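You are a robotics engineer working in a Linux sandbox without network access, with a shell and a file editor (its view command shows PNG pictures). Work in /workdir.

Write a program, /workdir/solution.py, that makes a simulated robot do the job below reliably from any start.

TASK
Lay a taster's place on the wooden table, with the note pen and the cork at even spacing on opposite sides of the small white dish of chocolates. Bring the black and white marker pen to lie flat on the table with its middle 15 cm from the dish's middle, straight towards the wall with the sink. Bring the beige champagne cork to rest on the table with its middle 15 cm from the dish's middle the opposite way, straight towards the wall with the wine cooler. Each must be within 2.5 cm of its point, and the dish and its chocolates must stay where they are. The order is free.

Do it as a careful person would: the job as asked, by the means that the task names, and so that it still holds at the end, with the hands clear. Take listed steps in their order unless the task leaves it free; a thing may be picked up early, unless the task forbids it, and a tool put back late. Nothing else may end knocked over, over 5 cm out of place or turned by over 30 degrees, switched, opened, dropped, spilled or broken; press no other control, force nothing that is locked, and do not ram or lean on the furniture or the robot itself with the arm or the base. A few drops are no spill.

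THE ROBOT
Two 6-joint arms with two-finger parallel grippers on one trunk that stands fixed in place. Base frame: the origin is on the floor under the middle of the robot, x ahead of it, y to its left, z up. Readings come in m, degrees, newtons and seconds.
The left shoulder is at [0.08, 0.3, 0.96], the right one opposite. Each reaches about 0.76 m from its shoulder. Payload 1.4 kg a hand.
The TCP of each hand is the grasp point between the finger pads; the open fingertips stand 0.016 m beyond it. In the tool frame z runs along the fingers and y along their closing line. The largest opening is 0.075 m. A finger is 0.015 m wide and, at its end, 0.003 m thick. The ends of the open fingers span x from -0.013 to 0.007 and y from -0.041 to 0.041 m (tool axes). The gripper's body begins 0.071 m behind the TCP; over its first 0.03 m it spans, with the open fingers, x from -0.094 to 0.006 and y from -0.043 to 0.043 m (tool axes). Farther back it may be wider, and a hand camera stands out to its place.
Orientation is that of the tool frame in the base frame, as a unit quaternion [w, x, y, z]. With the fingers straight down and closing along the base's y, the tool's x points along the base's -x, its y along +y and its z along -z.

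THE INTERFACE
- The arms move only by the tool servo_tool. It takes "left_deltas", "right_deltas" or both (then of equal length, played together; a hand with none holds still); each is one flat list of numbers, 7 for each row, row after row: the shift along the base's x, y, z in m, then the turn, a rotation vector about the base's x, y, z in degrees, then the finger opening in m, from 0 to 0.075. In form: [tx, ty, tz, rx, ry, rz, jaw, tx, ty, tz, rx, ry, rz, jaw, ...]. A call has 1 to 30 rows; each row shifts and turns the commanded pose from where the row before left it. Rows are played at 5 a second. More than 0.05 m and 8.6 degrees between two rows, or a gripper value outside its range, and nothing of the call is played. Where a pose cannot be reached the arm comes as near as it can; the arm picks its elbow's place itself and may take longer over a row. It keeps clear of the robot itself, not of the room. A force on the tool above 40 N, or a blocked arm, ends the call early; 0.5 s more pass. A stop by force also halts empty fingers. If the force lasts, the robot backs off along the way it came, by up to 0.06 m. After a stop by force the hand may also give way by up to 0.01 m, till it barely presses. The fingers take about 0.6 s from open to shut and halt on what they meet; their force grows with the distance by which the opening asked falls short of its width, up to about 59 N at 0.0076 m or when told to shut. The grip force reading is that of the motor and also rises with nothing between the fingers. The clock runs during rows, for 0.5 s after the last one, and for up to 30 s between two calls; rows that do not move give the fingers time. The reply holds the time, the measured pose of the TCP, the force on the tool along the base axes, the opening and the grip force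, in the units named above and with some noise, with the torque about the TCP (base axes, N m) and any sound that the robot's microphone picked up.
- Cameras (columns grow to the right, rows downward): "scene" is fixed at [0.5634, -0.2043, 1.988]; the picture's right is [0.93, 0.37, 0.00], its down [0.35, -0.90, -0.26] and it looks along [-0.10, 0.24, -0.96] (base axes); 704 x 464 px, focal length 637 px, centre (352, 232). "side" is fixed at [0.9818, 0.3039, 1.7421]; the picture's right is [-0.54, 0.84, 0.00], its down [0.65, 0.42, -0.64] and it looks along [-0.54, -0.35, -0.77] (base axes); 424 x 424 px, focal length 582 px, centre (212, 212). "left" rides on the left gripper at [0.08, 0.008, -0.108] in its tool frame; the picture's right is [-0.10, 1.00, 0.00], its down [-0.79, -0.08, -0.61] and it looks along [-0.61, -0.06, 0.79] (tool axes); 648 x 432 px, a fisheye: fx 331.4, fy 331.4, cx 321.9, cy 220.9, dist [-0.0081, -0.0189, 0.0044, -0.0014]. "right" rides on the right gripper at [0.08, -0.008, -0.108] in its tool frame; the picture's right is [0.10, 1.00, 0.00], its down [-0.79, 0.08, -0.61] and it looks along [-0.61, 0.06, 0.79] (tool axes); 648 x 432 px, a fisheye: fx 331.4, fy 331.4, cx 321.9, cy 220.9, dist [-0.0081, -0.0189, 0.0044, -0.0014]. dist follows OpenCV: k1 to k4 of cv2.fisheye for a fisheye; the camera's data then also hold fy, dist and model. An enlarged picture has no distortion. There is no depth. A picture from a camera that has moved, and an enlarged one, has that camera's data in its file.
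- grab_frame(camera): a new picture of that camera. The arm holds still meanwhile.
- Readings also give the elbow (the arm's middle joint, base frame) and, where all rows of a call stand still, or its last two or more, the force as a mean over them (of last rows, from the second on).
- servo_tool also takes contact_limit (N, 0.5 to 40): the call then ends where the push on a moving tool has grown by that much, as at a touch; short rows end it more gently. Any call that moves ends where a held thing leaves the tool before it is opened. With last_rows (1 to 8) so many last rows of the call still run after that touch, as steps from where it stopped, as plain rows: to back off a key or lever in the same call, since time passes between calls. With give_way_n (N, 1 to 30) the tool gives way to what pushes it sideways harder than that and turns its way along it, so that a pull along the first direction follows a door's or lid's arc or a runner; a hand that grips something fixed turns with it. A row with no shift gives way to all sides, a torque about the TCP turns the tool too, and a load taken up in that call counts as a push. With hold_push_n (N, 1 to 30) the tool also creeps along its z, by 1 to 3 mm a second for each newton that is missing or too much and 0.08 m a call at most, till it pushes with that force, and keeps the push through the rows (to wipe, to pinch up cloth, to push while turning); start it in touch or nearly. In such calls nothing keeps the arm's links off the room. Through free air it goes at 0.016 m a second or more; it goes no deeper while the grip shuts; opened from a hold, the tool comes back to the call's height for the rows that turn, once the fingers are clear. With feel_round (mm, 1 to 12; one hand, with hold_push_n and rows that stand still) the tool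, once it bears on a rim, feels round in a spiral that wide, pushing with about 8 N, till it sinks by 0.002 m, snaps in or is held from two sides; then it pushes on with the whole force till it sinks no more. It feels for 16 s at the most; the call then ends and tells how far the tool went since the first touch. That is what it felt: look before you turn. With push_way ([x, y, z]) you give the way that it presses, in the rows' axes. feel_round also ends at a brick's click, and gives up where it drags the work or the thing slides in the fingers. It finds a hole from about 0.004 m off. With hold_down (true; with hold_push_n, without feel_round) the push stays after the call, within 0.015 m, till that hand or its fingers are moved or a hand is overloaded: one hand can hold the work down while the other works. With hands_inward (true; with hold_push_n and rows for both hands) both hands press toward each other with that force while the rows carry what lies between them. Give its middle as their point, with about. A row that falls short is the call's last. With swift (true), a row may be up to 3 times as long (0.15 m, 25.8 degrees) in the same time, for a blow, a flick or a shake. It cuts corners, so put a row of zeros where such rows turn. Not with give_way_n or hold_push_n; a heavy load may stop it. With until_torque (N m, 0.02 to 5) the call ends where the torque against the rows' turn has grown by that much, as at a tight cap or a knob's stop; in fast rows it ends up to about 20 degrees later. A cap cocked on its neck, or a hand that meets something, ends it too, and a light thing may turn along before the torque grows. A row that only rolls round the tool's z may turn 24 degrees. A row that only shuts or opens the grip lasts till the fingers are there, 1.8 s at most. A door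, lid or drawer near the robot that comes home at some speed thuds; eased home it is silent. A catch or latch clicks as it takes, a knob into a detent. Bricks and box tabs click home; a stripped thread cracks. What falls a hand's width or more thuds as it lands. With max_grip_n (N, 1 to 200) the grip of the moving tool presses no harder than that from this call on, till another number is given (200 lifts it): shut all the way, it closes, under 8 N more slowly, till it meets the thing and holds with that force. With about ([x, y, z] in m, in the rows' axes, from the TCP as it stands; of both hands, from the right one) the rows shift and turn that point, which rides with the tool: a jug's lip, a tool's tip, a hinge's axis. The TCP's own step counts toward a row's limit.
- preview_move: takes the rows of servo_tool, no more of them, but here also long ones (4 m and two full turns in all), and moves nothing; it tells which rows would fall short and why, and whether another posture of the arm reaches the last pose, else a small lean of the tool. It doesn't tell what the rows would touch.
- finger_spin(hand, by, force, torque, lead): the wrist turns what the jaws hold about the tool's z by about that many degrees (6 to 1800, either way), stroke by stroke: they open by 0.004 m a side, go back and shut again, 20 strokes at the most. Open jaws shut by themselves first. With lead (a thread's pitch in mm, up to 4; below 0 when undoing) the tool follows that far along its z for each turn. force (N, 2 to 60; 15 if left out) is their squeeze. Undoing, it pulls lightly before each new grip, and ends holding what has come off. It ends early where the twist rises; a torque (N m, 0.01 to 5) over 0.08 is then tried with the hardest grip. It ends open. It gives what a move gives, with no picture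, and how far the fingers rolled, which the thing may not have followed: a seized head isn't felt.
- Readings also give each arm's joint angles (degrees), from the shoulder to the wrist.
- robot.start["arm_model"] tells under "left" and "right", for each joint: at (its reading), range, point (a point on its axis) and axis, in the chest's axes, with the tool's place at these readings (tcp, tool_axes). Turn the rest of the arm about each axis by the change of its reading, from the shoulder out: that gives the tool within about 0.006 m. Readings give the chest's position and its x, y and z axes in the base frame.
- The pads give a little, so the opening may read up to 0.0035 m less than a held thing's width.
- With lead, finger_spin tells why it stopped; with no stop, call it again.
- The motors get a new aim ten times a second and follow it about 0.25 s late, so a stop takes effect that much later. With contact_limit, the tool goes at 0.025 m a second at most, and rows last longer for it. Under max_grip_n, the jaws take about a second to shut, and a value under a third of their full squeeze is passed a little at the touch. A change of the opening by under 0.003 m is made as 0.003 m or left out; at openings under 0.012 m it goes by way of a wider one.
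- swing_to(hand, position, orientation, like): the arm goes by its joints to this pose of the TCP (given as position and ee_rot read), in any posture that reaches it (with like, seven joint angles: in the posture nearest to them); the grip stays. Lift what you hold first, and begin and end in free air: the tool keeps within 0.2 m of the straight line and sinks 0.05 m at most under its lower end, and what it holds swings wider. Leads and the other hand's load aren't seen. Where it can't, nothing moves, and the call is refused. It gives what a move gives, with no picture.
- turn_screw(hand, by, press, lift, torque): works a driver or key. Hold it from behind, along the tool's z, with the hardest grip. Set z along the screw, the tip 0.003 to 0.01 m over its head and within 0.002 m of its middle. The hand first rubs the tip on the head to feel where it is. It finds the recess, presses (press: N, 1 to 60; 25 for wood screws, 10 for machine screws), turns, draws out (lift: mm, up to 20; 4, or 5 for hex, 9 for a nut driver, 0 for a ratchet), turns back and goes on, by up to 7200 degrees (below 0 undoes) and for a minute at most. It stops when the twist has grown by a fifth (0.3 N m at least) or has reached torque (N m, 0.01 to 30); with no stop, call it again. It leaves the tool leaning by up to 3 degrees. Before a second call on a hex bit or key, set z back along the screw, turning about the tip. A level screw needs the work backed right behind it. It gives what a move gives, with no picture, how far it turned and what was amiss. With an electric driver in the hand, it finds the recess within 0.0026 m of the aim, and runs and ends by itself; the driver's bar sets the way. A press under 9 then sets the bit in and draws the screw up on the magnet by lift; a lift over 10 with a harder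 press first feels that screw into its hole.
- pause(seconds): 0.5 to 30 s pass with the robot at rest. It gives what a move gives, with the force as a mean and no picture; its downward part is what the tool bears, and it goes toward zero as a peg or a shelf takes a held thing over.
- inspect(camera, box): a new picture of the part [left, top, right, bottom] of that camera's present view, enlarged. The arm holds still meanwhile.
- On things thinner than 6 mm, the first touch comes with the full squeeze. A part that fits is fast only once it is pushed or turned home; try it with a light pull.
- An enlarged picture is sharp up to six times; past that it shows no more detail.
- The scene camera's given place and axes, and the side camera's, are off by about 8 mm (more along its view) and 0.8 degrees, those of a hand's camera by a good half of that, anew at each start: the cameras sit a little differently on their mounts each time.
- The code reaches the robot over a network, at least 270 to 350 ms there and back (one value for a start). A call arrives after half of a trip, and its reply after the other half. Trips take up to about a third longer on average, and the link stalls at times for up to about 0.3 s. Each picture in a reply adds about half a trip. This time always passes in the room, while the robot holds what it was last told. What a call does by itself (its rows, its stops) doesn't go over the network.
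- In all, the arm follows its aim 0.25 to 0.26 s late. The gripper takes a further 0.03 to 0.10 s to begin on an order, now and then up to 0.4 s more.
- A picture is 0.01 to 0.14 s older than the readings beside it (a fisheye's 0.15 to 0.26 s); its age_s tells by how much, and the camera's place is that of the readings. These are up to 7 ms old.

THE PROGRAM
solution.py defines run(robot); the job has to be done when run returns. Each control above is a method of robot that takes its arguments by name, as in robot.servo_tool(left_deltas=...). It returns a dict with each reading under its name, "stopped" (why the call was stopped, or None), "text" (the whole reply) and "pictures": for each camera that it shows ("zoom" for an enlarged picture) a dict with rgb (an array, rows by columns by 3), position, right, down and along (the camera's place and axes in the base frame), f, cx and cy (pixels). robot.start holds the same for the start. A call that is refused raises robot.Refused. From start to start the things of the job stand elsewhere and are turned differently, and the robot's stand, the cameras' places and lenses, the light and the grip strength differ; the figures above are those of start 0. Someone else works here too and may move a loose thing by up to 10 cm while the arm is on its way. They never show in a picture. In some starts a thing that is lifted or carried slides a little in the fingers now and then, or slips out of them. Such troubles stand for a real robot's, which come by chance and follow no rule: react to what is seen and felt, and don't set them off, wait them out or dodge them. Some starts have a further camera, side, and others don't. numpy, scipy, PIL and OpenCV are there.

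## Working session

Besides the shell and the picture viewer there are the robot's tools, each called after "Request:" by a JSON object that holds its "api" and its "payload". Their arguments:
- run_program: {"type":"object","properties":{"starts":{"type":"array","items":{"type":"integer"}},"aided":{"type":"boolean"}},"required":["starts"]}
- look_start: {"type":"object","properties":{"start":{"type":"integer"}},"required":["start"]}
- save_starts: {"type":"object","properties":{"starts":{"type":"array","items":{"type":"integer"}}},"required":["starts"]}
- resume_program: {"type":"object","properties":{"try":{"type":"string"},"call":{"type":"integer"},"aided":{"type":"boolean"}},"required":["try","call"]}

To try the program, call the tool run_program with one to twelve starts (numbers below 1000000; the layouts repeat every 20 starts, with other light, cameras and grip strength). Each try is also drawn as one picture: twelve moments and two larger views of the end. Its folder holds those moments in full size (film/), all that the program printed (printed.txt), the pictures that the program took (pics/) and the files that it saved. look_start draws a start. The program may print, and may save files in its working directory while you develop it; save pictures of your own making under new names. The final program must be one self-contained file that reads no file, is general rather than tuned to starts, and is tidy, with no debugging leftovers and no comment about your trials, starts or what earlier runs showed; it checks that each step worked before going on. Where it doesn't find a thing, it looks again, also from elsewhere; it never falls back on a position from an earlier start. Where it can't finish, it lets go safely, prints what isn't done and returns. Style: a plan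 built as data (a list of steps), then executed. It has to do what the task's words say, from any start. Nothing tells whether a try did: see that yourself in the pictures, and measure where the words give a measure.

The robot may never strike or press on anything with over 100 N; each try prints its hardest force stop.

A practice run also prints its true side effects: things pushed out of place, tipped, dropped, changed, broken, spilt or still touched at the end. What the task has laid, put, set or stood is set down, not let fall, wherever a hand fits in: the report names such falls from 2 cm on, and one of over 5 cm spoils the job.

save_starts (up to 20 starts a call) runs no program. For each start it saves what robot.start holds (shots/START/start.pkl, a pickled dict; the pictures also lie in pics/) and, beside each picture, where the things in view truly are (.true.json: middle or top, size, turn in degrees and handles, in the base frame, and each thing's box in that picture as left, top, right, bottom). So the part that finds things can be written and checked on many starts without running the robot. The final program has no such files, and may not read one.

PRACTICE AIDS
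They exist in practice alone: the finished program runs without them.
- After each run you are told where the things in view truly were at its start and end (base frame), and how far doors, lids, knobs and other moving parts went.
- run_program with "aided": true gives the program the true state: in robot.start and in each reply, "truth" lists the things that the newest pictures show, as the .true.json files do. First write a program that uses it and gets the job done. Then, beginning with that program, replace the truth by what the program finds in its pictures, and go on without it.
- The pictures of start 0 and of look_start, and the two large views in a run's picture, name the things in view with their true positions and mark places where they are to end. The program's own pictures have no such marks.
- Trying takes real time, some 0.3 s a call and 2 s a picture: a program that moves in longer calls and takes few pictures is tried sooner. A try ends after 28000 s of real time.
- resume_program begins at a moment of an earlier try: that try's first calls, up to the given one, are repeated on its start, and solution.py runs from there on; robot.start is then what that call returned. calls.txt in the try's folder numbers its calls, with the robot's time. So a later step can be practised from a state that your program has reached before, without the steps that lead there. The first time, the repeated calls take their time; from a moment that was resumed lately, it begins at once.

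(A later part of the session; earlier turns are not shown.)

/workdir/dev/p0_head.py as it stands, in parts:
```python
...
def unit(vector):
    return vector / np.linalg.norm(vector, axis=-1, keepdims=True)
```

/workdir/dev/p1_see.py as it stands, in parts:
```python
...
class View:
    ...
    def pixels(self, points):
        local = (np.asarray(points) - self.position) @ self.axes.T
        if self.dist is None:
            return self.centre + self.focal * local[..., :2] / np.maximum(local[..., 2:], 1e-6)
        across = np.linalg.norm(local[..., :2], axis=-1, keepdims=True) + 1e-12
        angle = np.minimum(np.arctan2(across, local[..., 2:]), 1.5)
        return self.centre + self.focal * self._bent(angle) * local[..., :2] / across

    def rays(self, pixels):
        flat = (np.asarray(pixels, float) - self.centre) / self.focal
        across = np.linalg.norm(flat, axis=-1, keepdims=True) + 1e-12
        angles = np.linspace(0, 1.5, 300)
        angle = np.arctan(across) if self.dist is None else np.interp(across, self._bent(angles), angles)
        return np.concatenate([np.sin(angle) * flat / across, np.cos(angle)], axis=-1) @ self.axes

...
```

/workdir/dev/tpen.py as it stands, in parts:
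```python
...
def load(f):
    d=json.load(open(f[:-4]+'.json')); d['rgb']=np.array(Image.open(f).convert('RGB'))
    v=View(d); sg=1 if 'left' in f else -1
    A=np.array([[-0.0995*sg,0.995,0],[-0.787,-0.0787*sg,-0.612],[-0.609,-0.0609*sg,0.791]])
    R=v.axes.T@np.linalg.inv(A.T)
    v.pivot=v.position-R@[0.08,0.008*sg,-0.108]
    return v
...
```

View /tmp/a.png

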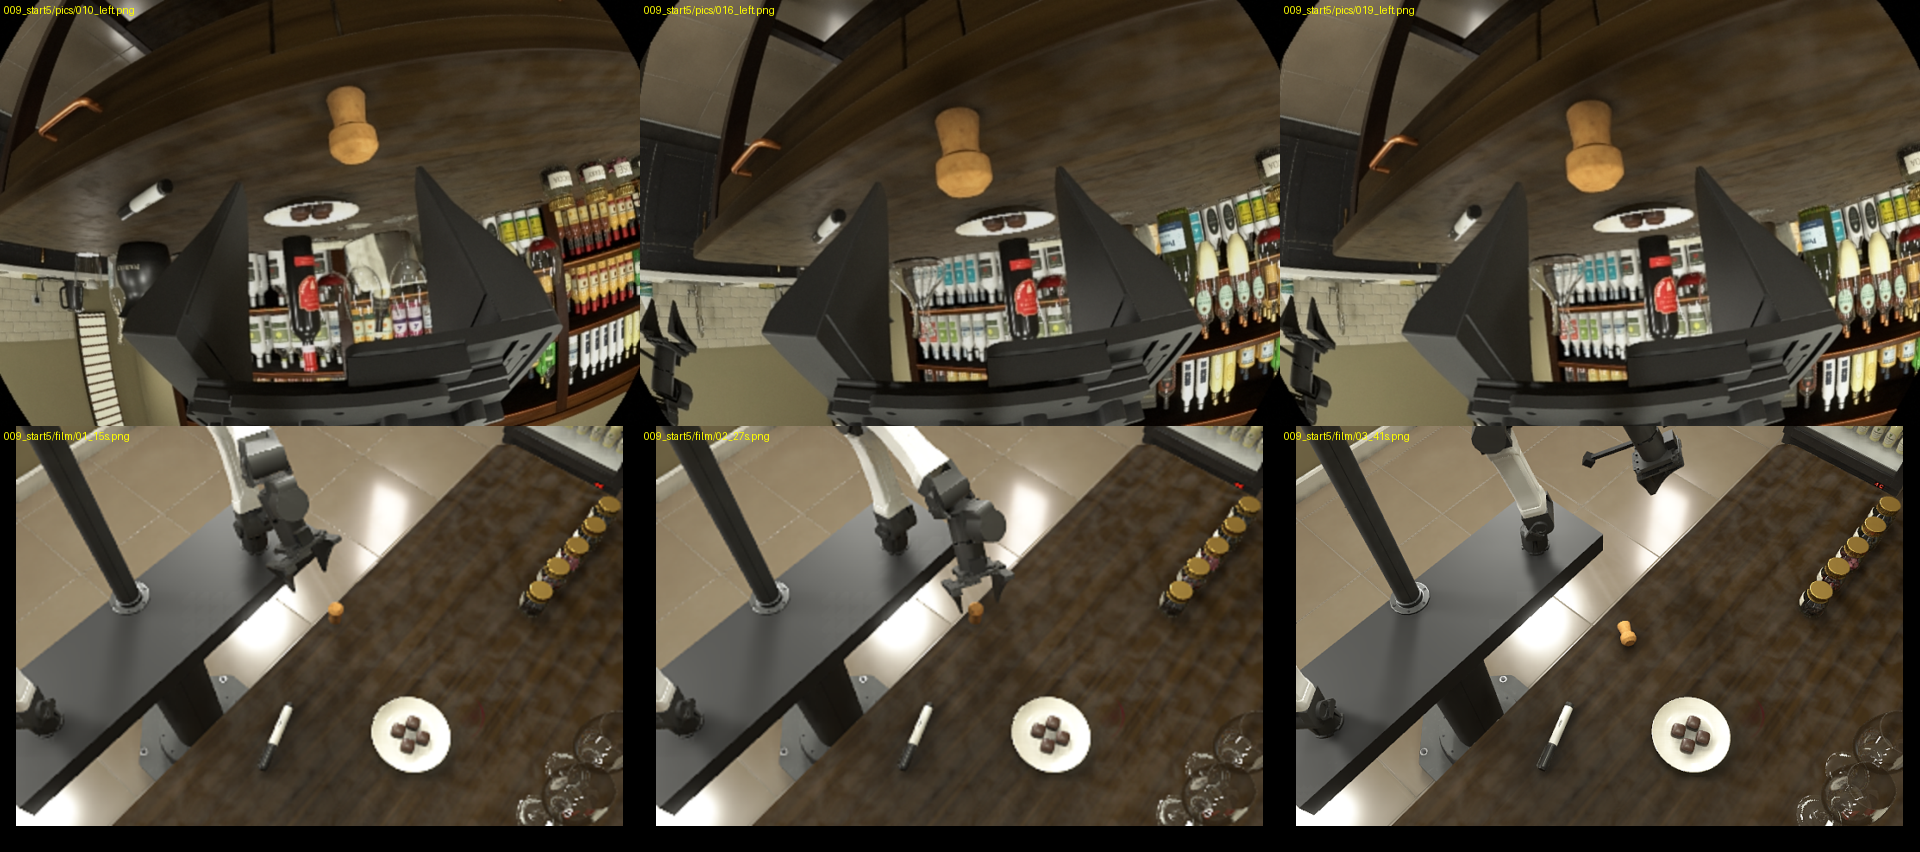

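```bash
cd /workdir; python3 - <<'E'
import sys; sys.path.insert(0,'dev')
from tpen import *
import glob
M=Image.new('RGB',(1920,1280))
fs=[f'shots/{s}/pics/000_{k}.png' for s,k in [(0,'left'),(5,'left'),(6,'right'),(9,'right')]]+['runs/009_start5/pics/010_left.png','runs/009_start6/pics/047_right.png']
for i,f in enumerate(fs):
    v=load(f); sg=1 if 'left' in f else -1
    A=np.array([[-0.0995*sg,0.995,0],[-0.787,-0.0787*sg,-0.612],[-0.609,-0.0609*sg,0.791]])
    R=v.axes.T@np.linalg.inv(A.T)
    im=Image.fromarray((255*(np.array(Image.open(f).convert('RGB'))/255)**0.6).astype(np.uint8)).resize((1296,864),Image.BICUBIC); D=ImageDraw.Draw(im)
    op=0.075 if i<5 else 0.058
    for x in (-0.013,0,0.007):
        for y in (-1,1):
            p=(v.pixels(v.pivot+R@[x,y*(op/2+0.0015),0.016])+.5)*2; D.ellipse([p[0]-2,p[1]-2,p[0]+2,p[1]+2],fill='red')
    M.paste(im.crop((200,224,1160,864)).resize((640,427)),(640*(i%3),427*(i//3)))
    if i>=4: M.paste(im.crop((400,300,940,540)).resize((960,426),Image.BICUBIC),(960*(i-4),854))
M.save('/tmp/a.png')
E
```

```text
(no output)
```

View /tmp/a.png

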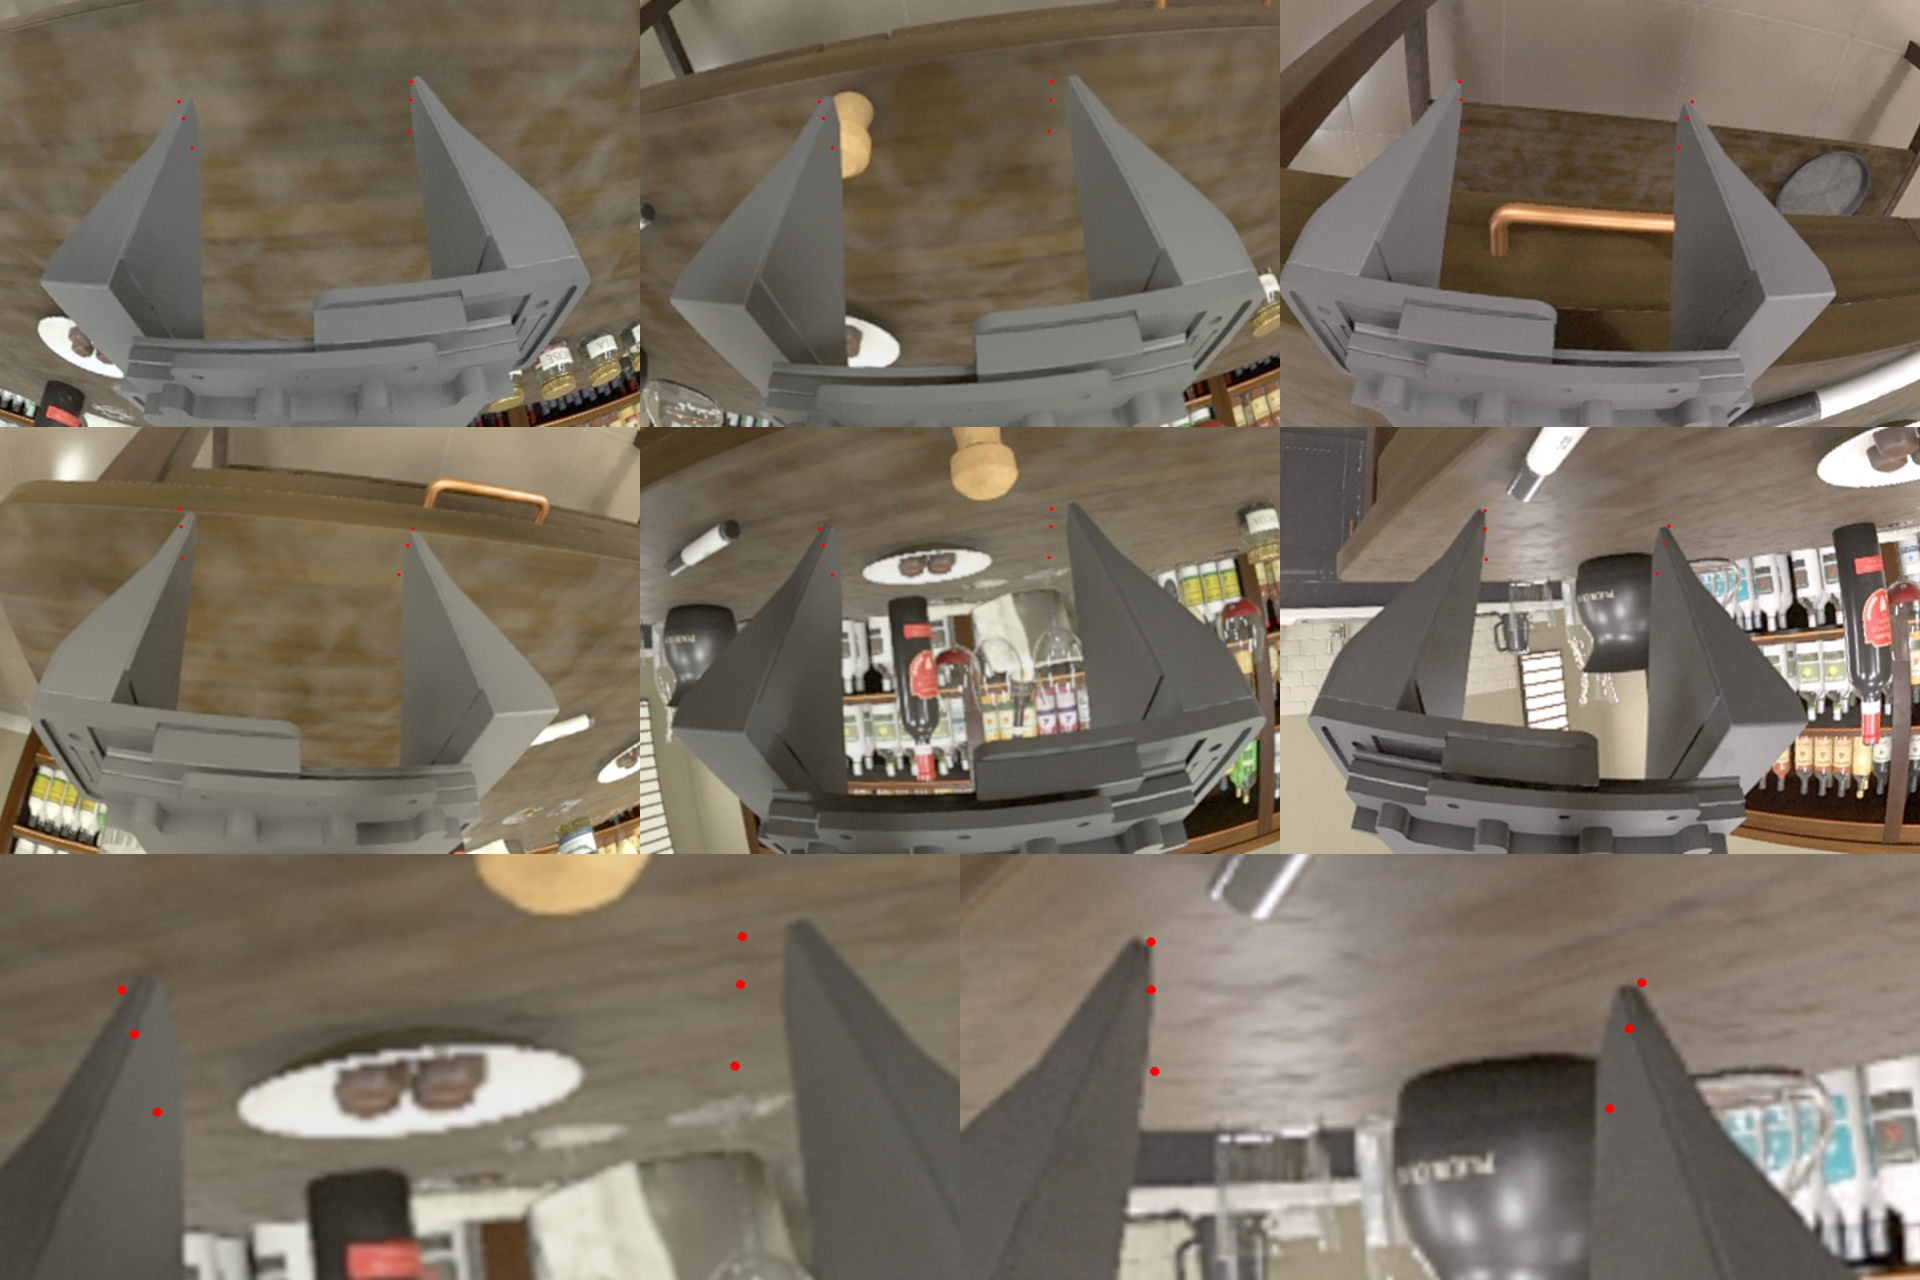

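```bash
cd /workdir; cat > /tmp/fing.py <<'E'
import sys; sys.path.insert(0,'/workdir/dev')
from tpen import *
np.set_printoptions(precision=4,suppress=True,linewidth=150)
def tool(v,sg):
    A=np.array([[-0.0995*sg,0.995,0],[-0.787,-0.0787*sg,-0.612],[-0.609,-0.0609*sg,0.791]])
    return v.axes.T@np.linalg.inv(A.T)
if __name__=='__main__':
  for f,sg in (('shots/0/pics/000_left.png',1),('shots/9/pics/000_right.png',-1)):
    v=load(f); R=tool(v,sg)
    g=cv2.GaussianBlur(v.rgb,(0,0),0.8); m=((g[...,2]+3)/(g[...,0]+3)>(0.88 if sg>0 else 0.76)).astype(np.uint8); m[315:]=0; m[:150]=0
    m=cv2.morphologyEx(m,cv2.MORPH_OPEN,np.ones((2,2)))
    cs=sorted(cv2.findContours(m,cv2.RETR_EXTERNAL,cv2.CHAIN_APPROX_NONE)[0],key=len)[-2:]
    cs=sorted(cs,key=lambda c:c[:,0,0].mean())
    tips=np.array([c[:,0][c[:,0,1]<=c[:,0,1].min()+1].mean(0)-[0,1] for c in cs])
    T=np.array([v.pivot+R@[0.007,y*0.039,0.016] for y in (-1,1)])
    d=least_squares(lambda d:(v.pixels(T-d)-tips).ravel(),np.zeros(3),x_scale=.001); print(f,'tips',tips.ravel(),'shift cam',v.axes@d.x,d.fun)
    o=R.T@(v.position+d.x-v.pivot)
    for c,y in zip(cs,(-1,1)):
        for p in cv2.approxPolyDP(c,1.3,True)[:,0]:
            r=R.T@v.rays(p)
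            print(y,p,'on inner',o+r*(y*0.0375-o[1])/r[1],'on x',o+r*(0.0065-o[0])/r[0])
E
python3 /tmp/fing.py
```

```text
shots/0/pics/000_left.png tips [240.5    186.3333 413.1429 170.2857] shift cam [-0.0027  0.0011 -0.0017] [-0.0786 -0.7285  0.0436  0.715 ]
-1 [242 187] on inner [ 0.0078 -0.0375  0.0133] on x [ 0.0065 -0.0383  0.0155]
-1 [237 189] on inner [ 0.0112 -0.0375  0.0063] on x [ 0.0065 -0.0404  0.0142]
-1 [214 224] on inner [ 0.0173 -0.0375 -0.0252] on x [ 0.0065 -0.0448 -0.0108]
-1 [170 270] on inner [ 0.0286 -0.0375 -0.0579] on x [ 0.0065 -0.0558 -0.0357]
-1 [141 304] on inner [ 0.0334 -0.0375 -0.0727] on x [ 0.0065 -0.062  -0.0514]
-1 [136 315] on inner [ 0.0335 -0.0375 -0.0758] on x [ 0.0065 -0.0622 -0.0561]
-1 [250 315] on inner [-0.0336 -0.0375 -0.0256] on x [ 0.0065 -0.0224 -0.0552]
-1 [248 206] on inner [-0.0035 -0.0375  0.0144] on x [ 0.0065 -0.0324 -0.0004]
1 [411 171] on inner [0.0082 0.0375 0.0141] on x [0.0065 0.0383 0.017 ]
1 [411 202] on inner [-0.0061  0.0375  0.0108] on x [ 0.0065  0.0328 -0.0068]
1 [419 257] on inner [-0.02    0.0375 -0.0107] on x [ 0.0065  0.029  -0.0369]
1 [424 259] on inner [-0.0143  0.0375 -0.0177] on x [ 0.0065  0.0304 -0.038 ]
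1 [421 260] on inner [-0.0185  0.0375 -0.014 ] on x [ 0.0065  0.0294 -0.0383]
1 [421 265] on inner [-0.0205  0.0375 -0.015 ] on x [ 0.0065  0.0289 -0.0404]
1 [424 267] on inner [-0.0174  0.0375 -0.0192] on x [ 0.0065  0.0296 -0.0414]
1 [424 270] on inner [-0.0186  0.0375 -0.0198] on x [ 0.0065  0.0294 -0.0427]
1 [426 269] on inner [-0.0157  0.0375 -0.022 ] on x [ 0.0065  0.0301 -0.0423]
1 [428 271] on inner [-0.0141  0.0375 -0.0247] on x [ 0.0065  0.0305 -0.0433]
1 [427 273] on inner [-0.016   0.0375 -0.024 ] on x [ 0.0065  0.03   -0.044 ]
1 [424 273] on inner [-0.0197  0.0375 -0.0205] on x [ 0.0065  0.0291 -0.0439]
1 [423 277] on inner [-0.0226  0.0375 -0.0201] on x [ 0.0065  0.0284 -0.0455]
1 [426 277] on inner [-0.0187  0.0375 -0.0236] on x [ 0.0065  0.0293 -0.0456]
1 [428 274] on inner [-0.0151  0.0375 -0.0253] on x [ 0.0065  0.0302 -0.0445]
1 [431 278] on inner [-0.0131  0.0375 -0.0293] on x [ 0.0065  0.0308 -0.0462]
1 [428 280] on inner [-0.0173  0.0375 -0.0265] on x [ 0.0065  0.0297 -0.0468]
1 [429 286] on inner [-0.0183  0.0375 -0.0288] on x [ 0.0065  0.0294 -0.0492]
1 [425 286] on inner [-0.0234  0.0375 -0.0244] on x [ 0.0065  0.0282 -0.049 ]
1 [424 288] on inner [-0.0255  0.0375 -0.0237] on x [ 0.0065  0.0278 -0.0497]
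1 [425 295] on inner [-0.0268  0.0375 -0.0264] on x [ 0.0065  0.0275 -0.0524]
1 [429 296] on inner [-0.0218  0.0375 -0.031 ] on x [ 0.0065  0.0286 -0.0529]
1 [426 299] on inner [-0.0269  0.0375 -0.0285] on x [ 0.0065  0.0275 -0.0538]
1 [428 315] on inner [-0.0299  0.0375 -0.0345] on x [ 0.0065  0.0269 -0.0594]
1 [539 315] on inner [ 0.037   0.0375 -0.0841] on x [ 0.0065  0.0601 -0.0659]
1 [522 278] on inner [ 0.0373  0.0375 -0.0757] on x [ 0.0065  0.0605 -0.0512]
1 [516 270] on inner [ 0.0368  0.0375 -0.0731] on x [ 0.0065  0.0598 -0.0476]
1 [490 245] on inner [ 0.0327  0.0375 -0.0615] on x [ 0.0065  0.0551 -0.0349]
1 [446 208] on inner [ 0.0213  0.0375 -0.0319] on x [ 0.0065  0.0456 -0.0124]
1 [415 171] on inner [0.012  0.0375 0.0074] on x [0.0065 0.0401 0.0168]
shots/9/pics/000_right.png tips [ 16.875 150.375 412.    192.4  ] shift cam [ 0.0251 -0.0089  0.095 ] [ 0.3266 12.4033  1.0526 -9.2631]
-1 [ 19 151] on inner [ 0.0095 -0.0375  0.0164] on x [ 0.0065 -0.0456  0.0224]
-1 [ 15 151] on inner [ 0.0101 -0.0375  0.0153] on x [ 0.0065 -0.0476  0.0225]
-1 [ 17 154] on inner [ 0.0093 -0.0375  0.0156] on x [ 0.0065 -0.0448  0.0209]
-1 [ 14 156] on inner [ 0.0094 -0.0375  0.0146] on x [ 0.0065 -0.0452  0.02  ]
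-1 [ 16 157] on inner [ 0.0089 -0.0375  0.0151] on x [ 0.0065 -0.0437  0.0195]
-1 [  9 162] on inner [ 0.0091 -0.0375  0.0127] on x [ 0.0065 -0.0443  0.0173]
-1 [  8 166] on inner [ 0.0085 -0.0375  0.0121] on x [ 0.0065 -0.0427  0.0156]
-1 [  9 169] on inner [ 0.0078 -0.0375  0.0121] on x [ 0.0065 -0.0408  0.0143]
-1 [ 13 169] on inner [ 0.0071 -0.0375  0.0132] on x [ 0.0065 -0.0391  0.0143]
-1 [ 13 178] on inner [ 0.0055 -0.0375  0.0124] on x [ 0.0065 -0.0353  0.0109]
-1 [ 17 176] on inner [ 0.0052 -0.0375  0.0137] on x [ 0.0065 -0.0345  0.0116]
-1 [ 20 178] on inner [ 0.0043 -0.0375  0.0143] on x [ 0.0065 -0.0327  0.011 ]
-1 [ 23 177] on inner [ 0.0039 -0.0375  0.0153] on x [ 0.0065 -0.032   0.0113]
-1 [ 25 180] on inner [ 0.003  -0.0375  0.0156] on x [ 0.0065 -0.0303  0.0103]
-1 [ 24 184] on inner [ 0.0025 -0.0375  0.0149] on x [ 0.0065 -0.0292  0.009 ]
-1 [ 17 179] on inner [ 0.0046 -0.0375  0.0134] on x [ 0.0065 -0.0334  0.0106]
-1 [ 15 188] on inner [ 0.0034 -0.0375  0.012 ] on x [ 0.0065 -0.0309  0.0076]
-1 [ 10 192] on inner [ 0.0036 -0.0375  0.0103] on x [ 0.0065 -0.0313  0.0063]
-1 [  6 189] on inner [ 0.0048 -0.0375  0.0095] on x [ 0.0065 -0.0337  0.0072]
-1 [  4 179] on inner [ 0.0069 -0.0375  0.0099] on x [ 0.0065 -0.0384  0.0105]
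-1 [  6 176] on inner [ 0.0071 -0.0375  0.0107] on x [ 0.0065 -0.0389  0.0116]
-1 [  3 175] on inner [ 0.0077 -0.0375  0.01  ] on x [ 0.0065 -0.0406  0.012 ]
-1 [  4 167] on inner [ 0.009  -0.0375  0.011 ] on x [ 0.0065 -0.044   0.0152]
-1 [  0 168] on inner [ 0.0094 -0.0375  0.0098] on x [ 0.0065 -0.0454  0.0148]
-1 [  0 248] on inner [-0.0037 -0.0375  0.0015] on x [ 0.0065 -0.0204 -0.0068]
-1 [  3 249] on inner [-0.0044 -0.0375  0.0021] on x [ 0.0065 -0.0194 -0.0069]
-1 [  2 251] on inner [-0.0045 -0.0375  0.0016] on x [ 0.0065 -0.0193 -0.0073]
-1 [  0 250] on inner [-0.004  -0.0375  0.0012] on x [ 0.0065 -0.02   -0.0072]
-1 [  0 278] on inner [-0.0081 -0.0375 -0.0025] on x [ 0.0065 -0.0156 -0.0116]
-1 [  3 280] on inner [-0.0091 -0.0375 -0.0021] on x [ 0.0065 -0.0147 -0.0118]
-1 [  0 281] on inner [-0.0086 -0.0375 -0.0029] on x [ 0.0065 -0.0152 -0.0121]
-1 [  0 315] on inner [-0.0133 -0.0375 -0.008 ] on x [ 0.0065 -0.0113 -0.0165]
-1 [ 30 315] on inner [-0.0212 -0.0375 -0.0013] on x [ 0.0065 -0.0062 -0.015 ]
-1 [ 27 313] on inner [-0.0201 -0.0375 -0.0017] on x [ 0.0065 -0.0069 -0.0149]
-1 [ 30 311] on inner [-0.0206 -0.0375 -0.0006] on x [ 0.0065 -0.0066 -0.0145]
-1 [ 28 307] on inner [-0.0195 -0.0375 -0.0004] on x [ 0.0065 -0.0072 -0.0141]
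-1 [ 30 306] on inner [-0.0199 -0.0375  0.0002] on x [ 0.0065 -0.007  -0.0139]
-1 [ 33 309] on inner [-0.0212 -0.0375  0.0004] on x [ 0.0065 -0.0063 -0.0142]
-1 [ 36 308] on inner [-0.0219 -0.0375  0.0013] on x [ 0.0065 -0.0059 -0.0139]
-1 [ 38 310] on inner [-0.0228 -0.0375  0.0015] on x [ 0.0065 -0.0054 -0.0141]
-1 [ 39 307] on inner [-0.0226 -0.0375  0.0023] on x [ 0.0065 -0.0055 -0.0137]
-1 [ 37 308] on inner [-0.0222 -0.0375  0.0016] on x [ 0.0065 -0.0058 -0.0139]
-1 [ 35 306] on inner [-0.0213 -0.0375  0.0014] on x [ 0.0065 -0.0062 -0.0137]
-1 [ 37 304] on inner [-0.0215 -0.0375  0.0023] on x [ 0.0065 -0.0061 -0.0134]
-1 [ 41 305] on inner [-0.0229 -0.0375  0.0031] on x [ 0.0065 -0.0054 -0.0133]
-1 [ 42 303] on inner [-0.0228 -0.0375  0.0037] on x [ 0.0065 -0.0054 -0.0131]
-1 [ 37 297] on inner [-0.0204 -0.0375  0.0035] on x [ 0.0065 -0.0067 -0.0125]
-1 [ 39 289] on inner [-0.0196 -0.0375  0.0053] on x [ 0.0065 -0.0071 -0.0114]
-1 [ 34 285] on inner [-0.0176 -0.0375  0.0046] on x [ 0.0065 -0.0084 -0.011 ]
-1 [ 33 277] on inner [-0.016  -0.0375  0.0056] on x [ 0.0065 -0.0094 -0.01  ]
-1 [ 37 274] on inner [-0.0165 -0.0375  0.0071] on x [ 0.0065 -0.009  -0.0094]
-1 [ 34 274] on inner [-0.0157 -0.0375  0.0063] on x [ 0.0065 -0.0095 -0.0095]
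-1 [ 33 277] on inner [-0.016  -0.0375  0.0056] on x [ 0.0065 -0.0094 -0.01  ]
-1 [ 29 278] on inner [-0.0151 -0.0375  0.0044] on x [ 0.0065 -0.01   -0.0103]
-1 [ 28 274] on inner [-0.0142 -0.0375  0.0048] on x [ 0.0065 -0.0106 -0.0097]
-1 [ 25 273] on inner [-0.0133 -0.0375  0.0042] on x [ 0.0065 -0.0113 -0.0097]
-1 [ 26 268] on inner [-0.0127 -0.0375  0.0052] on x [ 0.0065 -0.0117 -0.0089]
-1 [ 17 264] on inner [-0.0099 -0.0375  0.0035] on x [ 0.0065 -0.014  -0.0087]
-1 [ 28 249] on inner [-0.01   -0.0375  0.0083] on x [ 0.0065 -0.0139 -0.0058]
-1 [ 30 241] on inner [-0.0091 -0.0375  0.01  ] on x [ 0.0065 -0.0147 -0.0043]
-1 [ 34 236] on inner [-0.0091 -0.0375  0.0117] on x [ 0.0065 -0.0147 -0.0033]
-1 [ 37 237] on inner [-0.01   -0.0375  0.0124] on x [ 0.0065 -0.0139 -0.0034]
-1 [ 35 234] on inner [-0.009  -0.0375  0.0123] on x [ 0.0065 -0.0148 -0.0029]
-1 [ 39 228] on inner [-0.0088 -0.0375  0.0142] on x [ 0.0065 -0.0149 -0.0016]
-1 [ 39 225] on inner [-0.0083 -0.0375  0.0146] on x [ 0.0065 -0.0155 -0.001 ]
-1 [ 31 224] on inner [-0.0063 -0.0375  0.0124] on x [ 0.0065 -0.0174 -0.001 ]
-1 [ 33 220] on inner [-0.006  -0.0375  0.0134] on x [ 0.0065 -0.0177 -0.0001]
-1 [ 30 219] on inner [-0.0052 -0.0375  0.0127] on x [ 0.0065 -0.0186  0.    ]
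-1 [ 31 217] on inner [-0.005  -0.0375  0.0132] on x [ 0.0065 -0.0188  0.0005]
-1 [ 29 215] on inner [-0.0042 -0.0375  0.0129] on x [ 0.0065 -0.0197  0.0009]
-1 [ 30 212] on inner [-0.0039 -0.0375  0.0136] on x [ 0.0065 -0.0201  0.0016]
-1 [ 33 212] on inner [-0.0045 -0.0375  0.0144] on x [ 0.0065 -0.0193  0.0017]
-1 [ 35 217] on inner [-0.0059 -0.0375  0.0144] on x [ 0.0065 -0.0178  0.0006]
-1 [ 38 216] on inner [-0.0064 -0.0375  0.0154] on x [ 0.0065 -0.0173  0.0009]
-1 [ 39 211] on inner [-0.0056 -0.0375  0.0163] on x [ 0.0065 -0.0181  0.0021]
-1 [ 36 202] on inner [-0.0033 -0.0375  0.0164] on x [ 0.0065 -0.0208  0.0042]
-1 [ 39 198] on inner [-0.0031 -0.0375  0.0178] on x [ 0.0065 -0.021   0.0052]
-1 [ 34 198] on inner [-0.0021 -0.0375  0.0163] on x [ 0.0065 -0.0223  0.0051]
-1 [ 32 192] on inner [-0.0006 -0.0375  0.0164] on x [ 0.0065 -0.0244  0.0067]
-1 [ 34 184] on inner [ 0.0006 -0.0375  0.0178] on x [ 0.0065 -0.0261  0.0092]
-1 [ 27 180] on inner [ 0.0027 -0.0375  0.0161] on x [ 0.0065 -0.0296  0.0104]
-1 [ 27 178] on inner [ 0.003  -0.0375  0.0163] on x [ 0.0065 -0.0303  0.011 ]
-1 [ 31 176] on inner [ 0.0027 -0.0375  0.0177] on x [ 0.0065 -0.0296  0.0117]
-1 [ 23 169] on inner [ 0.0054 -0.0375  0.016 ] on x [ 0.0065 -0.0351  0.0143]
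-1 [ 23 164] on inner [ 0.0064 -0.0375  0.0165] on x [ 0.0065 -0.0372  0.0163]
-1 [ 27 162] on inner [ 0.0061 -0.0375  0.0178] on x [ 0.0065 -0.0365  0.0171]
-1 [ 21 161] on inner [ 0.0073 -0.0375  0.0162] on x [ 0.0065 -0.0394  0.0176]
1 [411 193] on inner [0.0077 0.0375 0.0118] on x [0.0065 0.0383 0.0138]
1 [405 215] on inner [0.0039 0.0375 0.0116] on x [0.0065 0.036  0.0079]
1 [405 315] on inner [-0.0045  0.0375 -0.0006] on x [ 0.0065  0.0328 -0.0088]
1 [515 315] on inner [ 0.0156  0.0375 -0.0158] on x [ 0.0065  0.0462 -0.0092]
1 [505 299] on inner [ 0.0153  0.0375 -0.014 ] on x [ 0.0065  0.0458 -0.0068]
1 [443 234] on inner [ 0.0108  0.0375 -0.0011] on x [0.0065 0.0407 0.0044]
1 [420 201] on inner [0.009  0.0375 0.0078] on x [0.0065 0.0392 0.0118]
1 [413 193] on inner [0.0082 0.0375 0.0111] on x [0.0065 0.0386 0.0138]
```

```bash
cd /workdir; cat > /tmp/fing2.py <<'E'
import sys,time,pickle; sys.path.insert(0,'/tmp')
from fing import *
FINGER_EDGE = np.array([(-0.030, 0.0375, -0.025), (-0.0045, 0.0375, 0.013), (0.007, 0.0375, 0.015),
                        (0.0065, 0.0402, 0.0155), (0.0065, 0.0452, -0.0115), (0.0065, 0.0605, -0.048)])
def mount_error(view, tool_axes, EDGE=FINGER_EDGE):
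    corners = view.pivot + np.array([EDGE, EDGE * [1, -1, 1]]) @ tool_axes.T
    points, normals = [], []
    for a, b in zip(corners[:, :-1].reshape(-1, 3), corners[:, 1:].reshape(-1, 3)):
        right, down = unit(view.pixels(b) - view.pixels(a))
        count = 2 + int(np.linalg.norm(b - a) / 0.005)
        points += list(np.linspace(a, b, count + 2)[1:-1])
        normals += [(down, -right)] * count
    points=np.array(points); normals=np.array(normals)
    best = np.zeros(3)
    for blur, step, span in ((1.6, 0.0008, 13), (0.9, 0.00025, 5)):
        picture = cv2.GaussianBlur(np.log(view.rgb + 10), (0, 0), blur)
        slopes = np.stack(np.gradient(picture, axis=(1, 0)), axis=-1)
        shifts = best + np.array(list(product(range(-span, span + 1), repeat=3))) * [step, step, 1.7 * step] @ view.axes
        pixels = np.rint(view.pixels(points - shifts[:, None])).astype(int)
        across = np.einsum("snck,nk->snc", slopes[pixels[..., 1], pixels[..., 0]], normals)
        score=np.tanh(np.linalg.norm(across, axis=-1) * blur / 0.08).mean(axis=1)
        best = shifts[np.argmax(score)]
    return best,score.max(),points
if __name__=='__main__':
  out=[]; M=Image.new('RGB',(1920,1200)); rec=[]
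  for s in range(80):
    for k,sg in (('left',1),('right',-1)):
        f=f'shots/{s}/pics/000_{k}.png'; v=load(f); R=tool(v,sg); t=time.time()
        d,sc,P=mount_error(v,R); out.append([*(v.axes@d*1000),sc]); rec.append((sc,f,v.pixels(P-d)))
  out=np.array(out); print(time.time()-t,'mean',out.mean(0),'std',out.std(0),'min',out.min(0),'max',out.max(0))
  order=list(np.argsort(out[:,3])[:14])+list(np.argsort(-np.abs(out[:,:3]/out[:,:3].std(0)).max(1))[:10])
  for i,j in enumerate(order):
    sc,f,px=rec[j]
    im=Image.fromarray((255*(np.array(Image.open(f).convert('RGB'))/255)**0.6).astype(np.uint8)); im=im.crop((130,140,530,330)).resize((480,228)); D=ImageDraw.Draw(im)
    for p in (px+.5-[130,140])*1.2: D.point(tuple(p),fill='red'); D.point((p[0]+1,p[1]),fill='red')
    D.text((2,2),f'{f[6:]} {out[j].round(1)} {sc:.2f}',fill='yellow'); M.paste(im.crop((0,0,480,200)),(480*(i%4),200*(i//4)))
  M.save('/tmp/a.png'); print(out[10])
E
python3 /tmp/fing2.py
```

```text
0.22845149040222168 mean [-0.3106  0.3547 -2.5888  0.8291] std [2.7096 2.9237 5.4487 0.0616] min [ -5.8497  -8.8    -14.0247   0.6812] max [ 7.7509  6.3493 10.8789  0.9825]
[-5.3503  2.4502  3.9948  0.8467]
```

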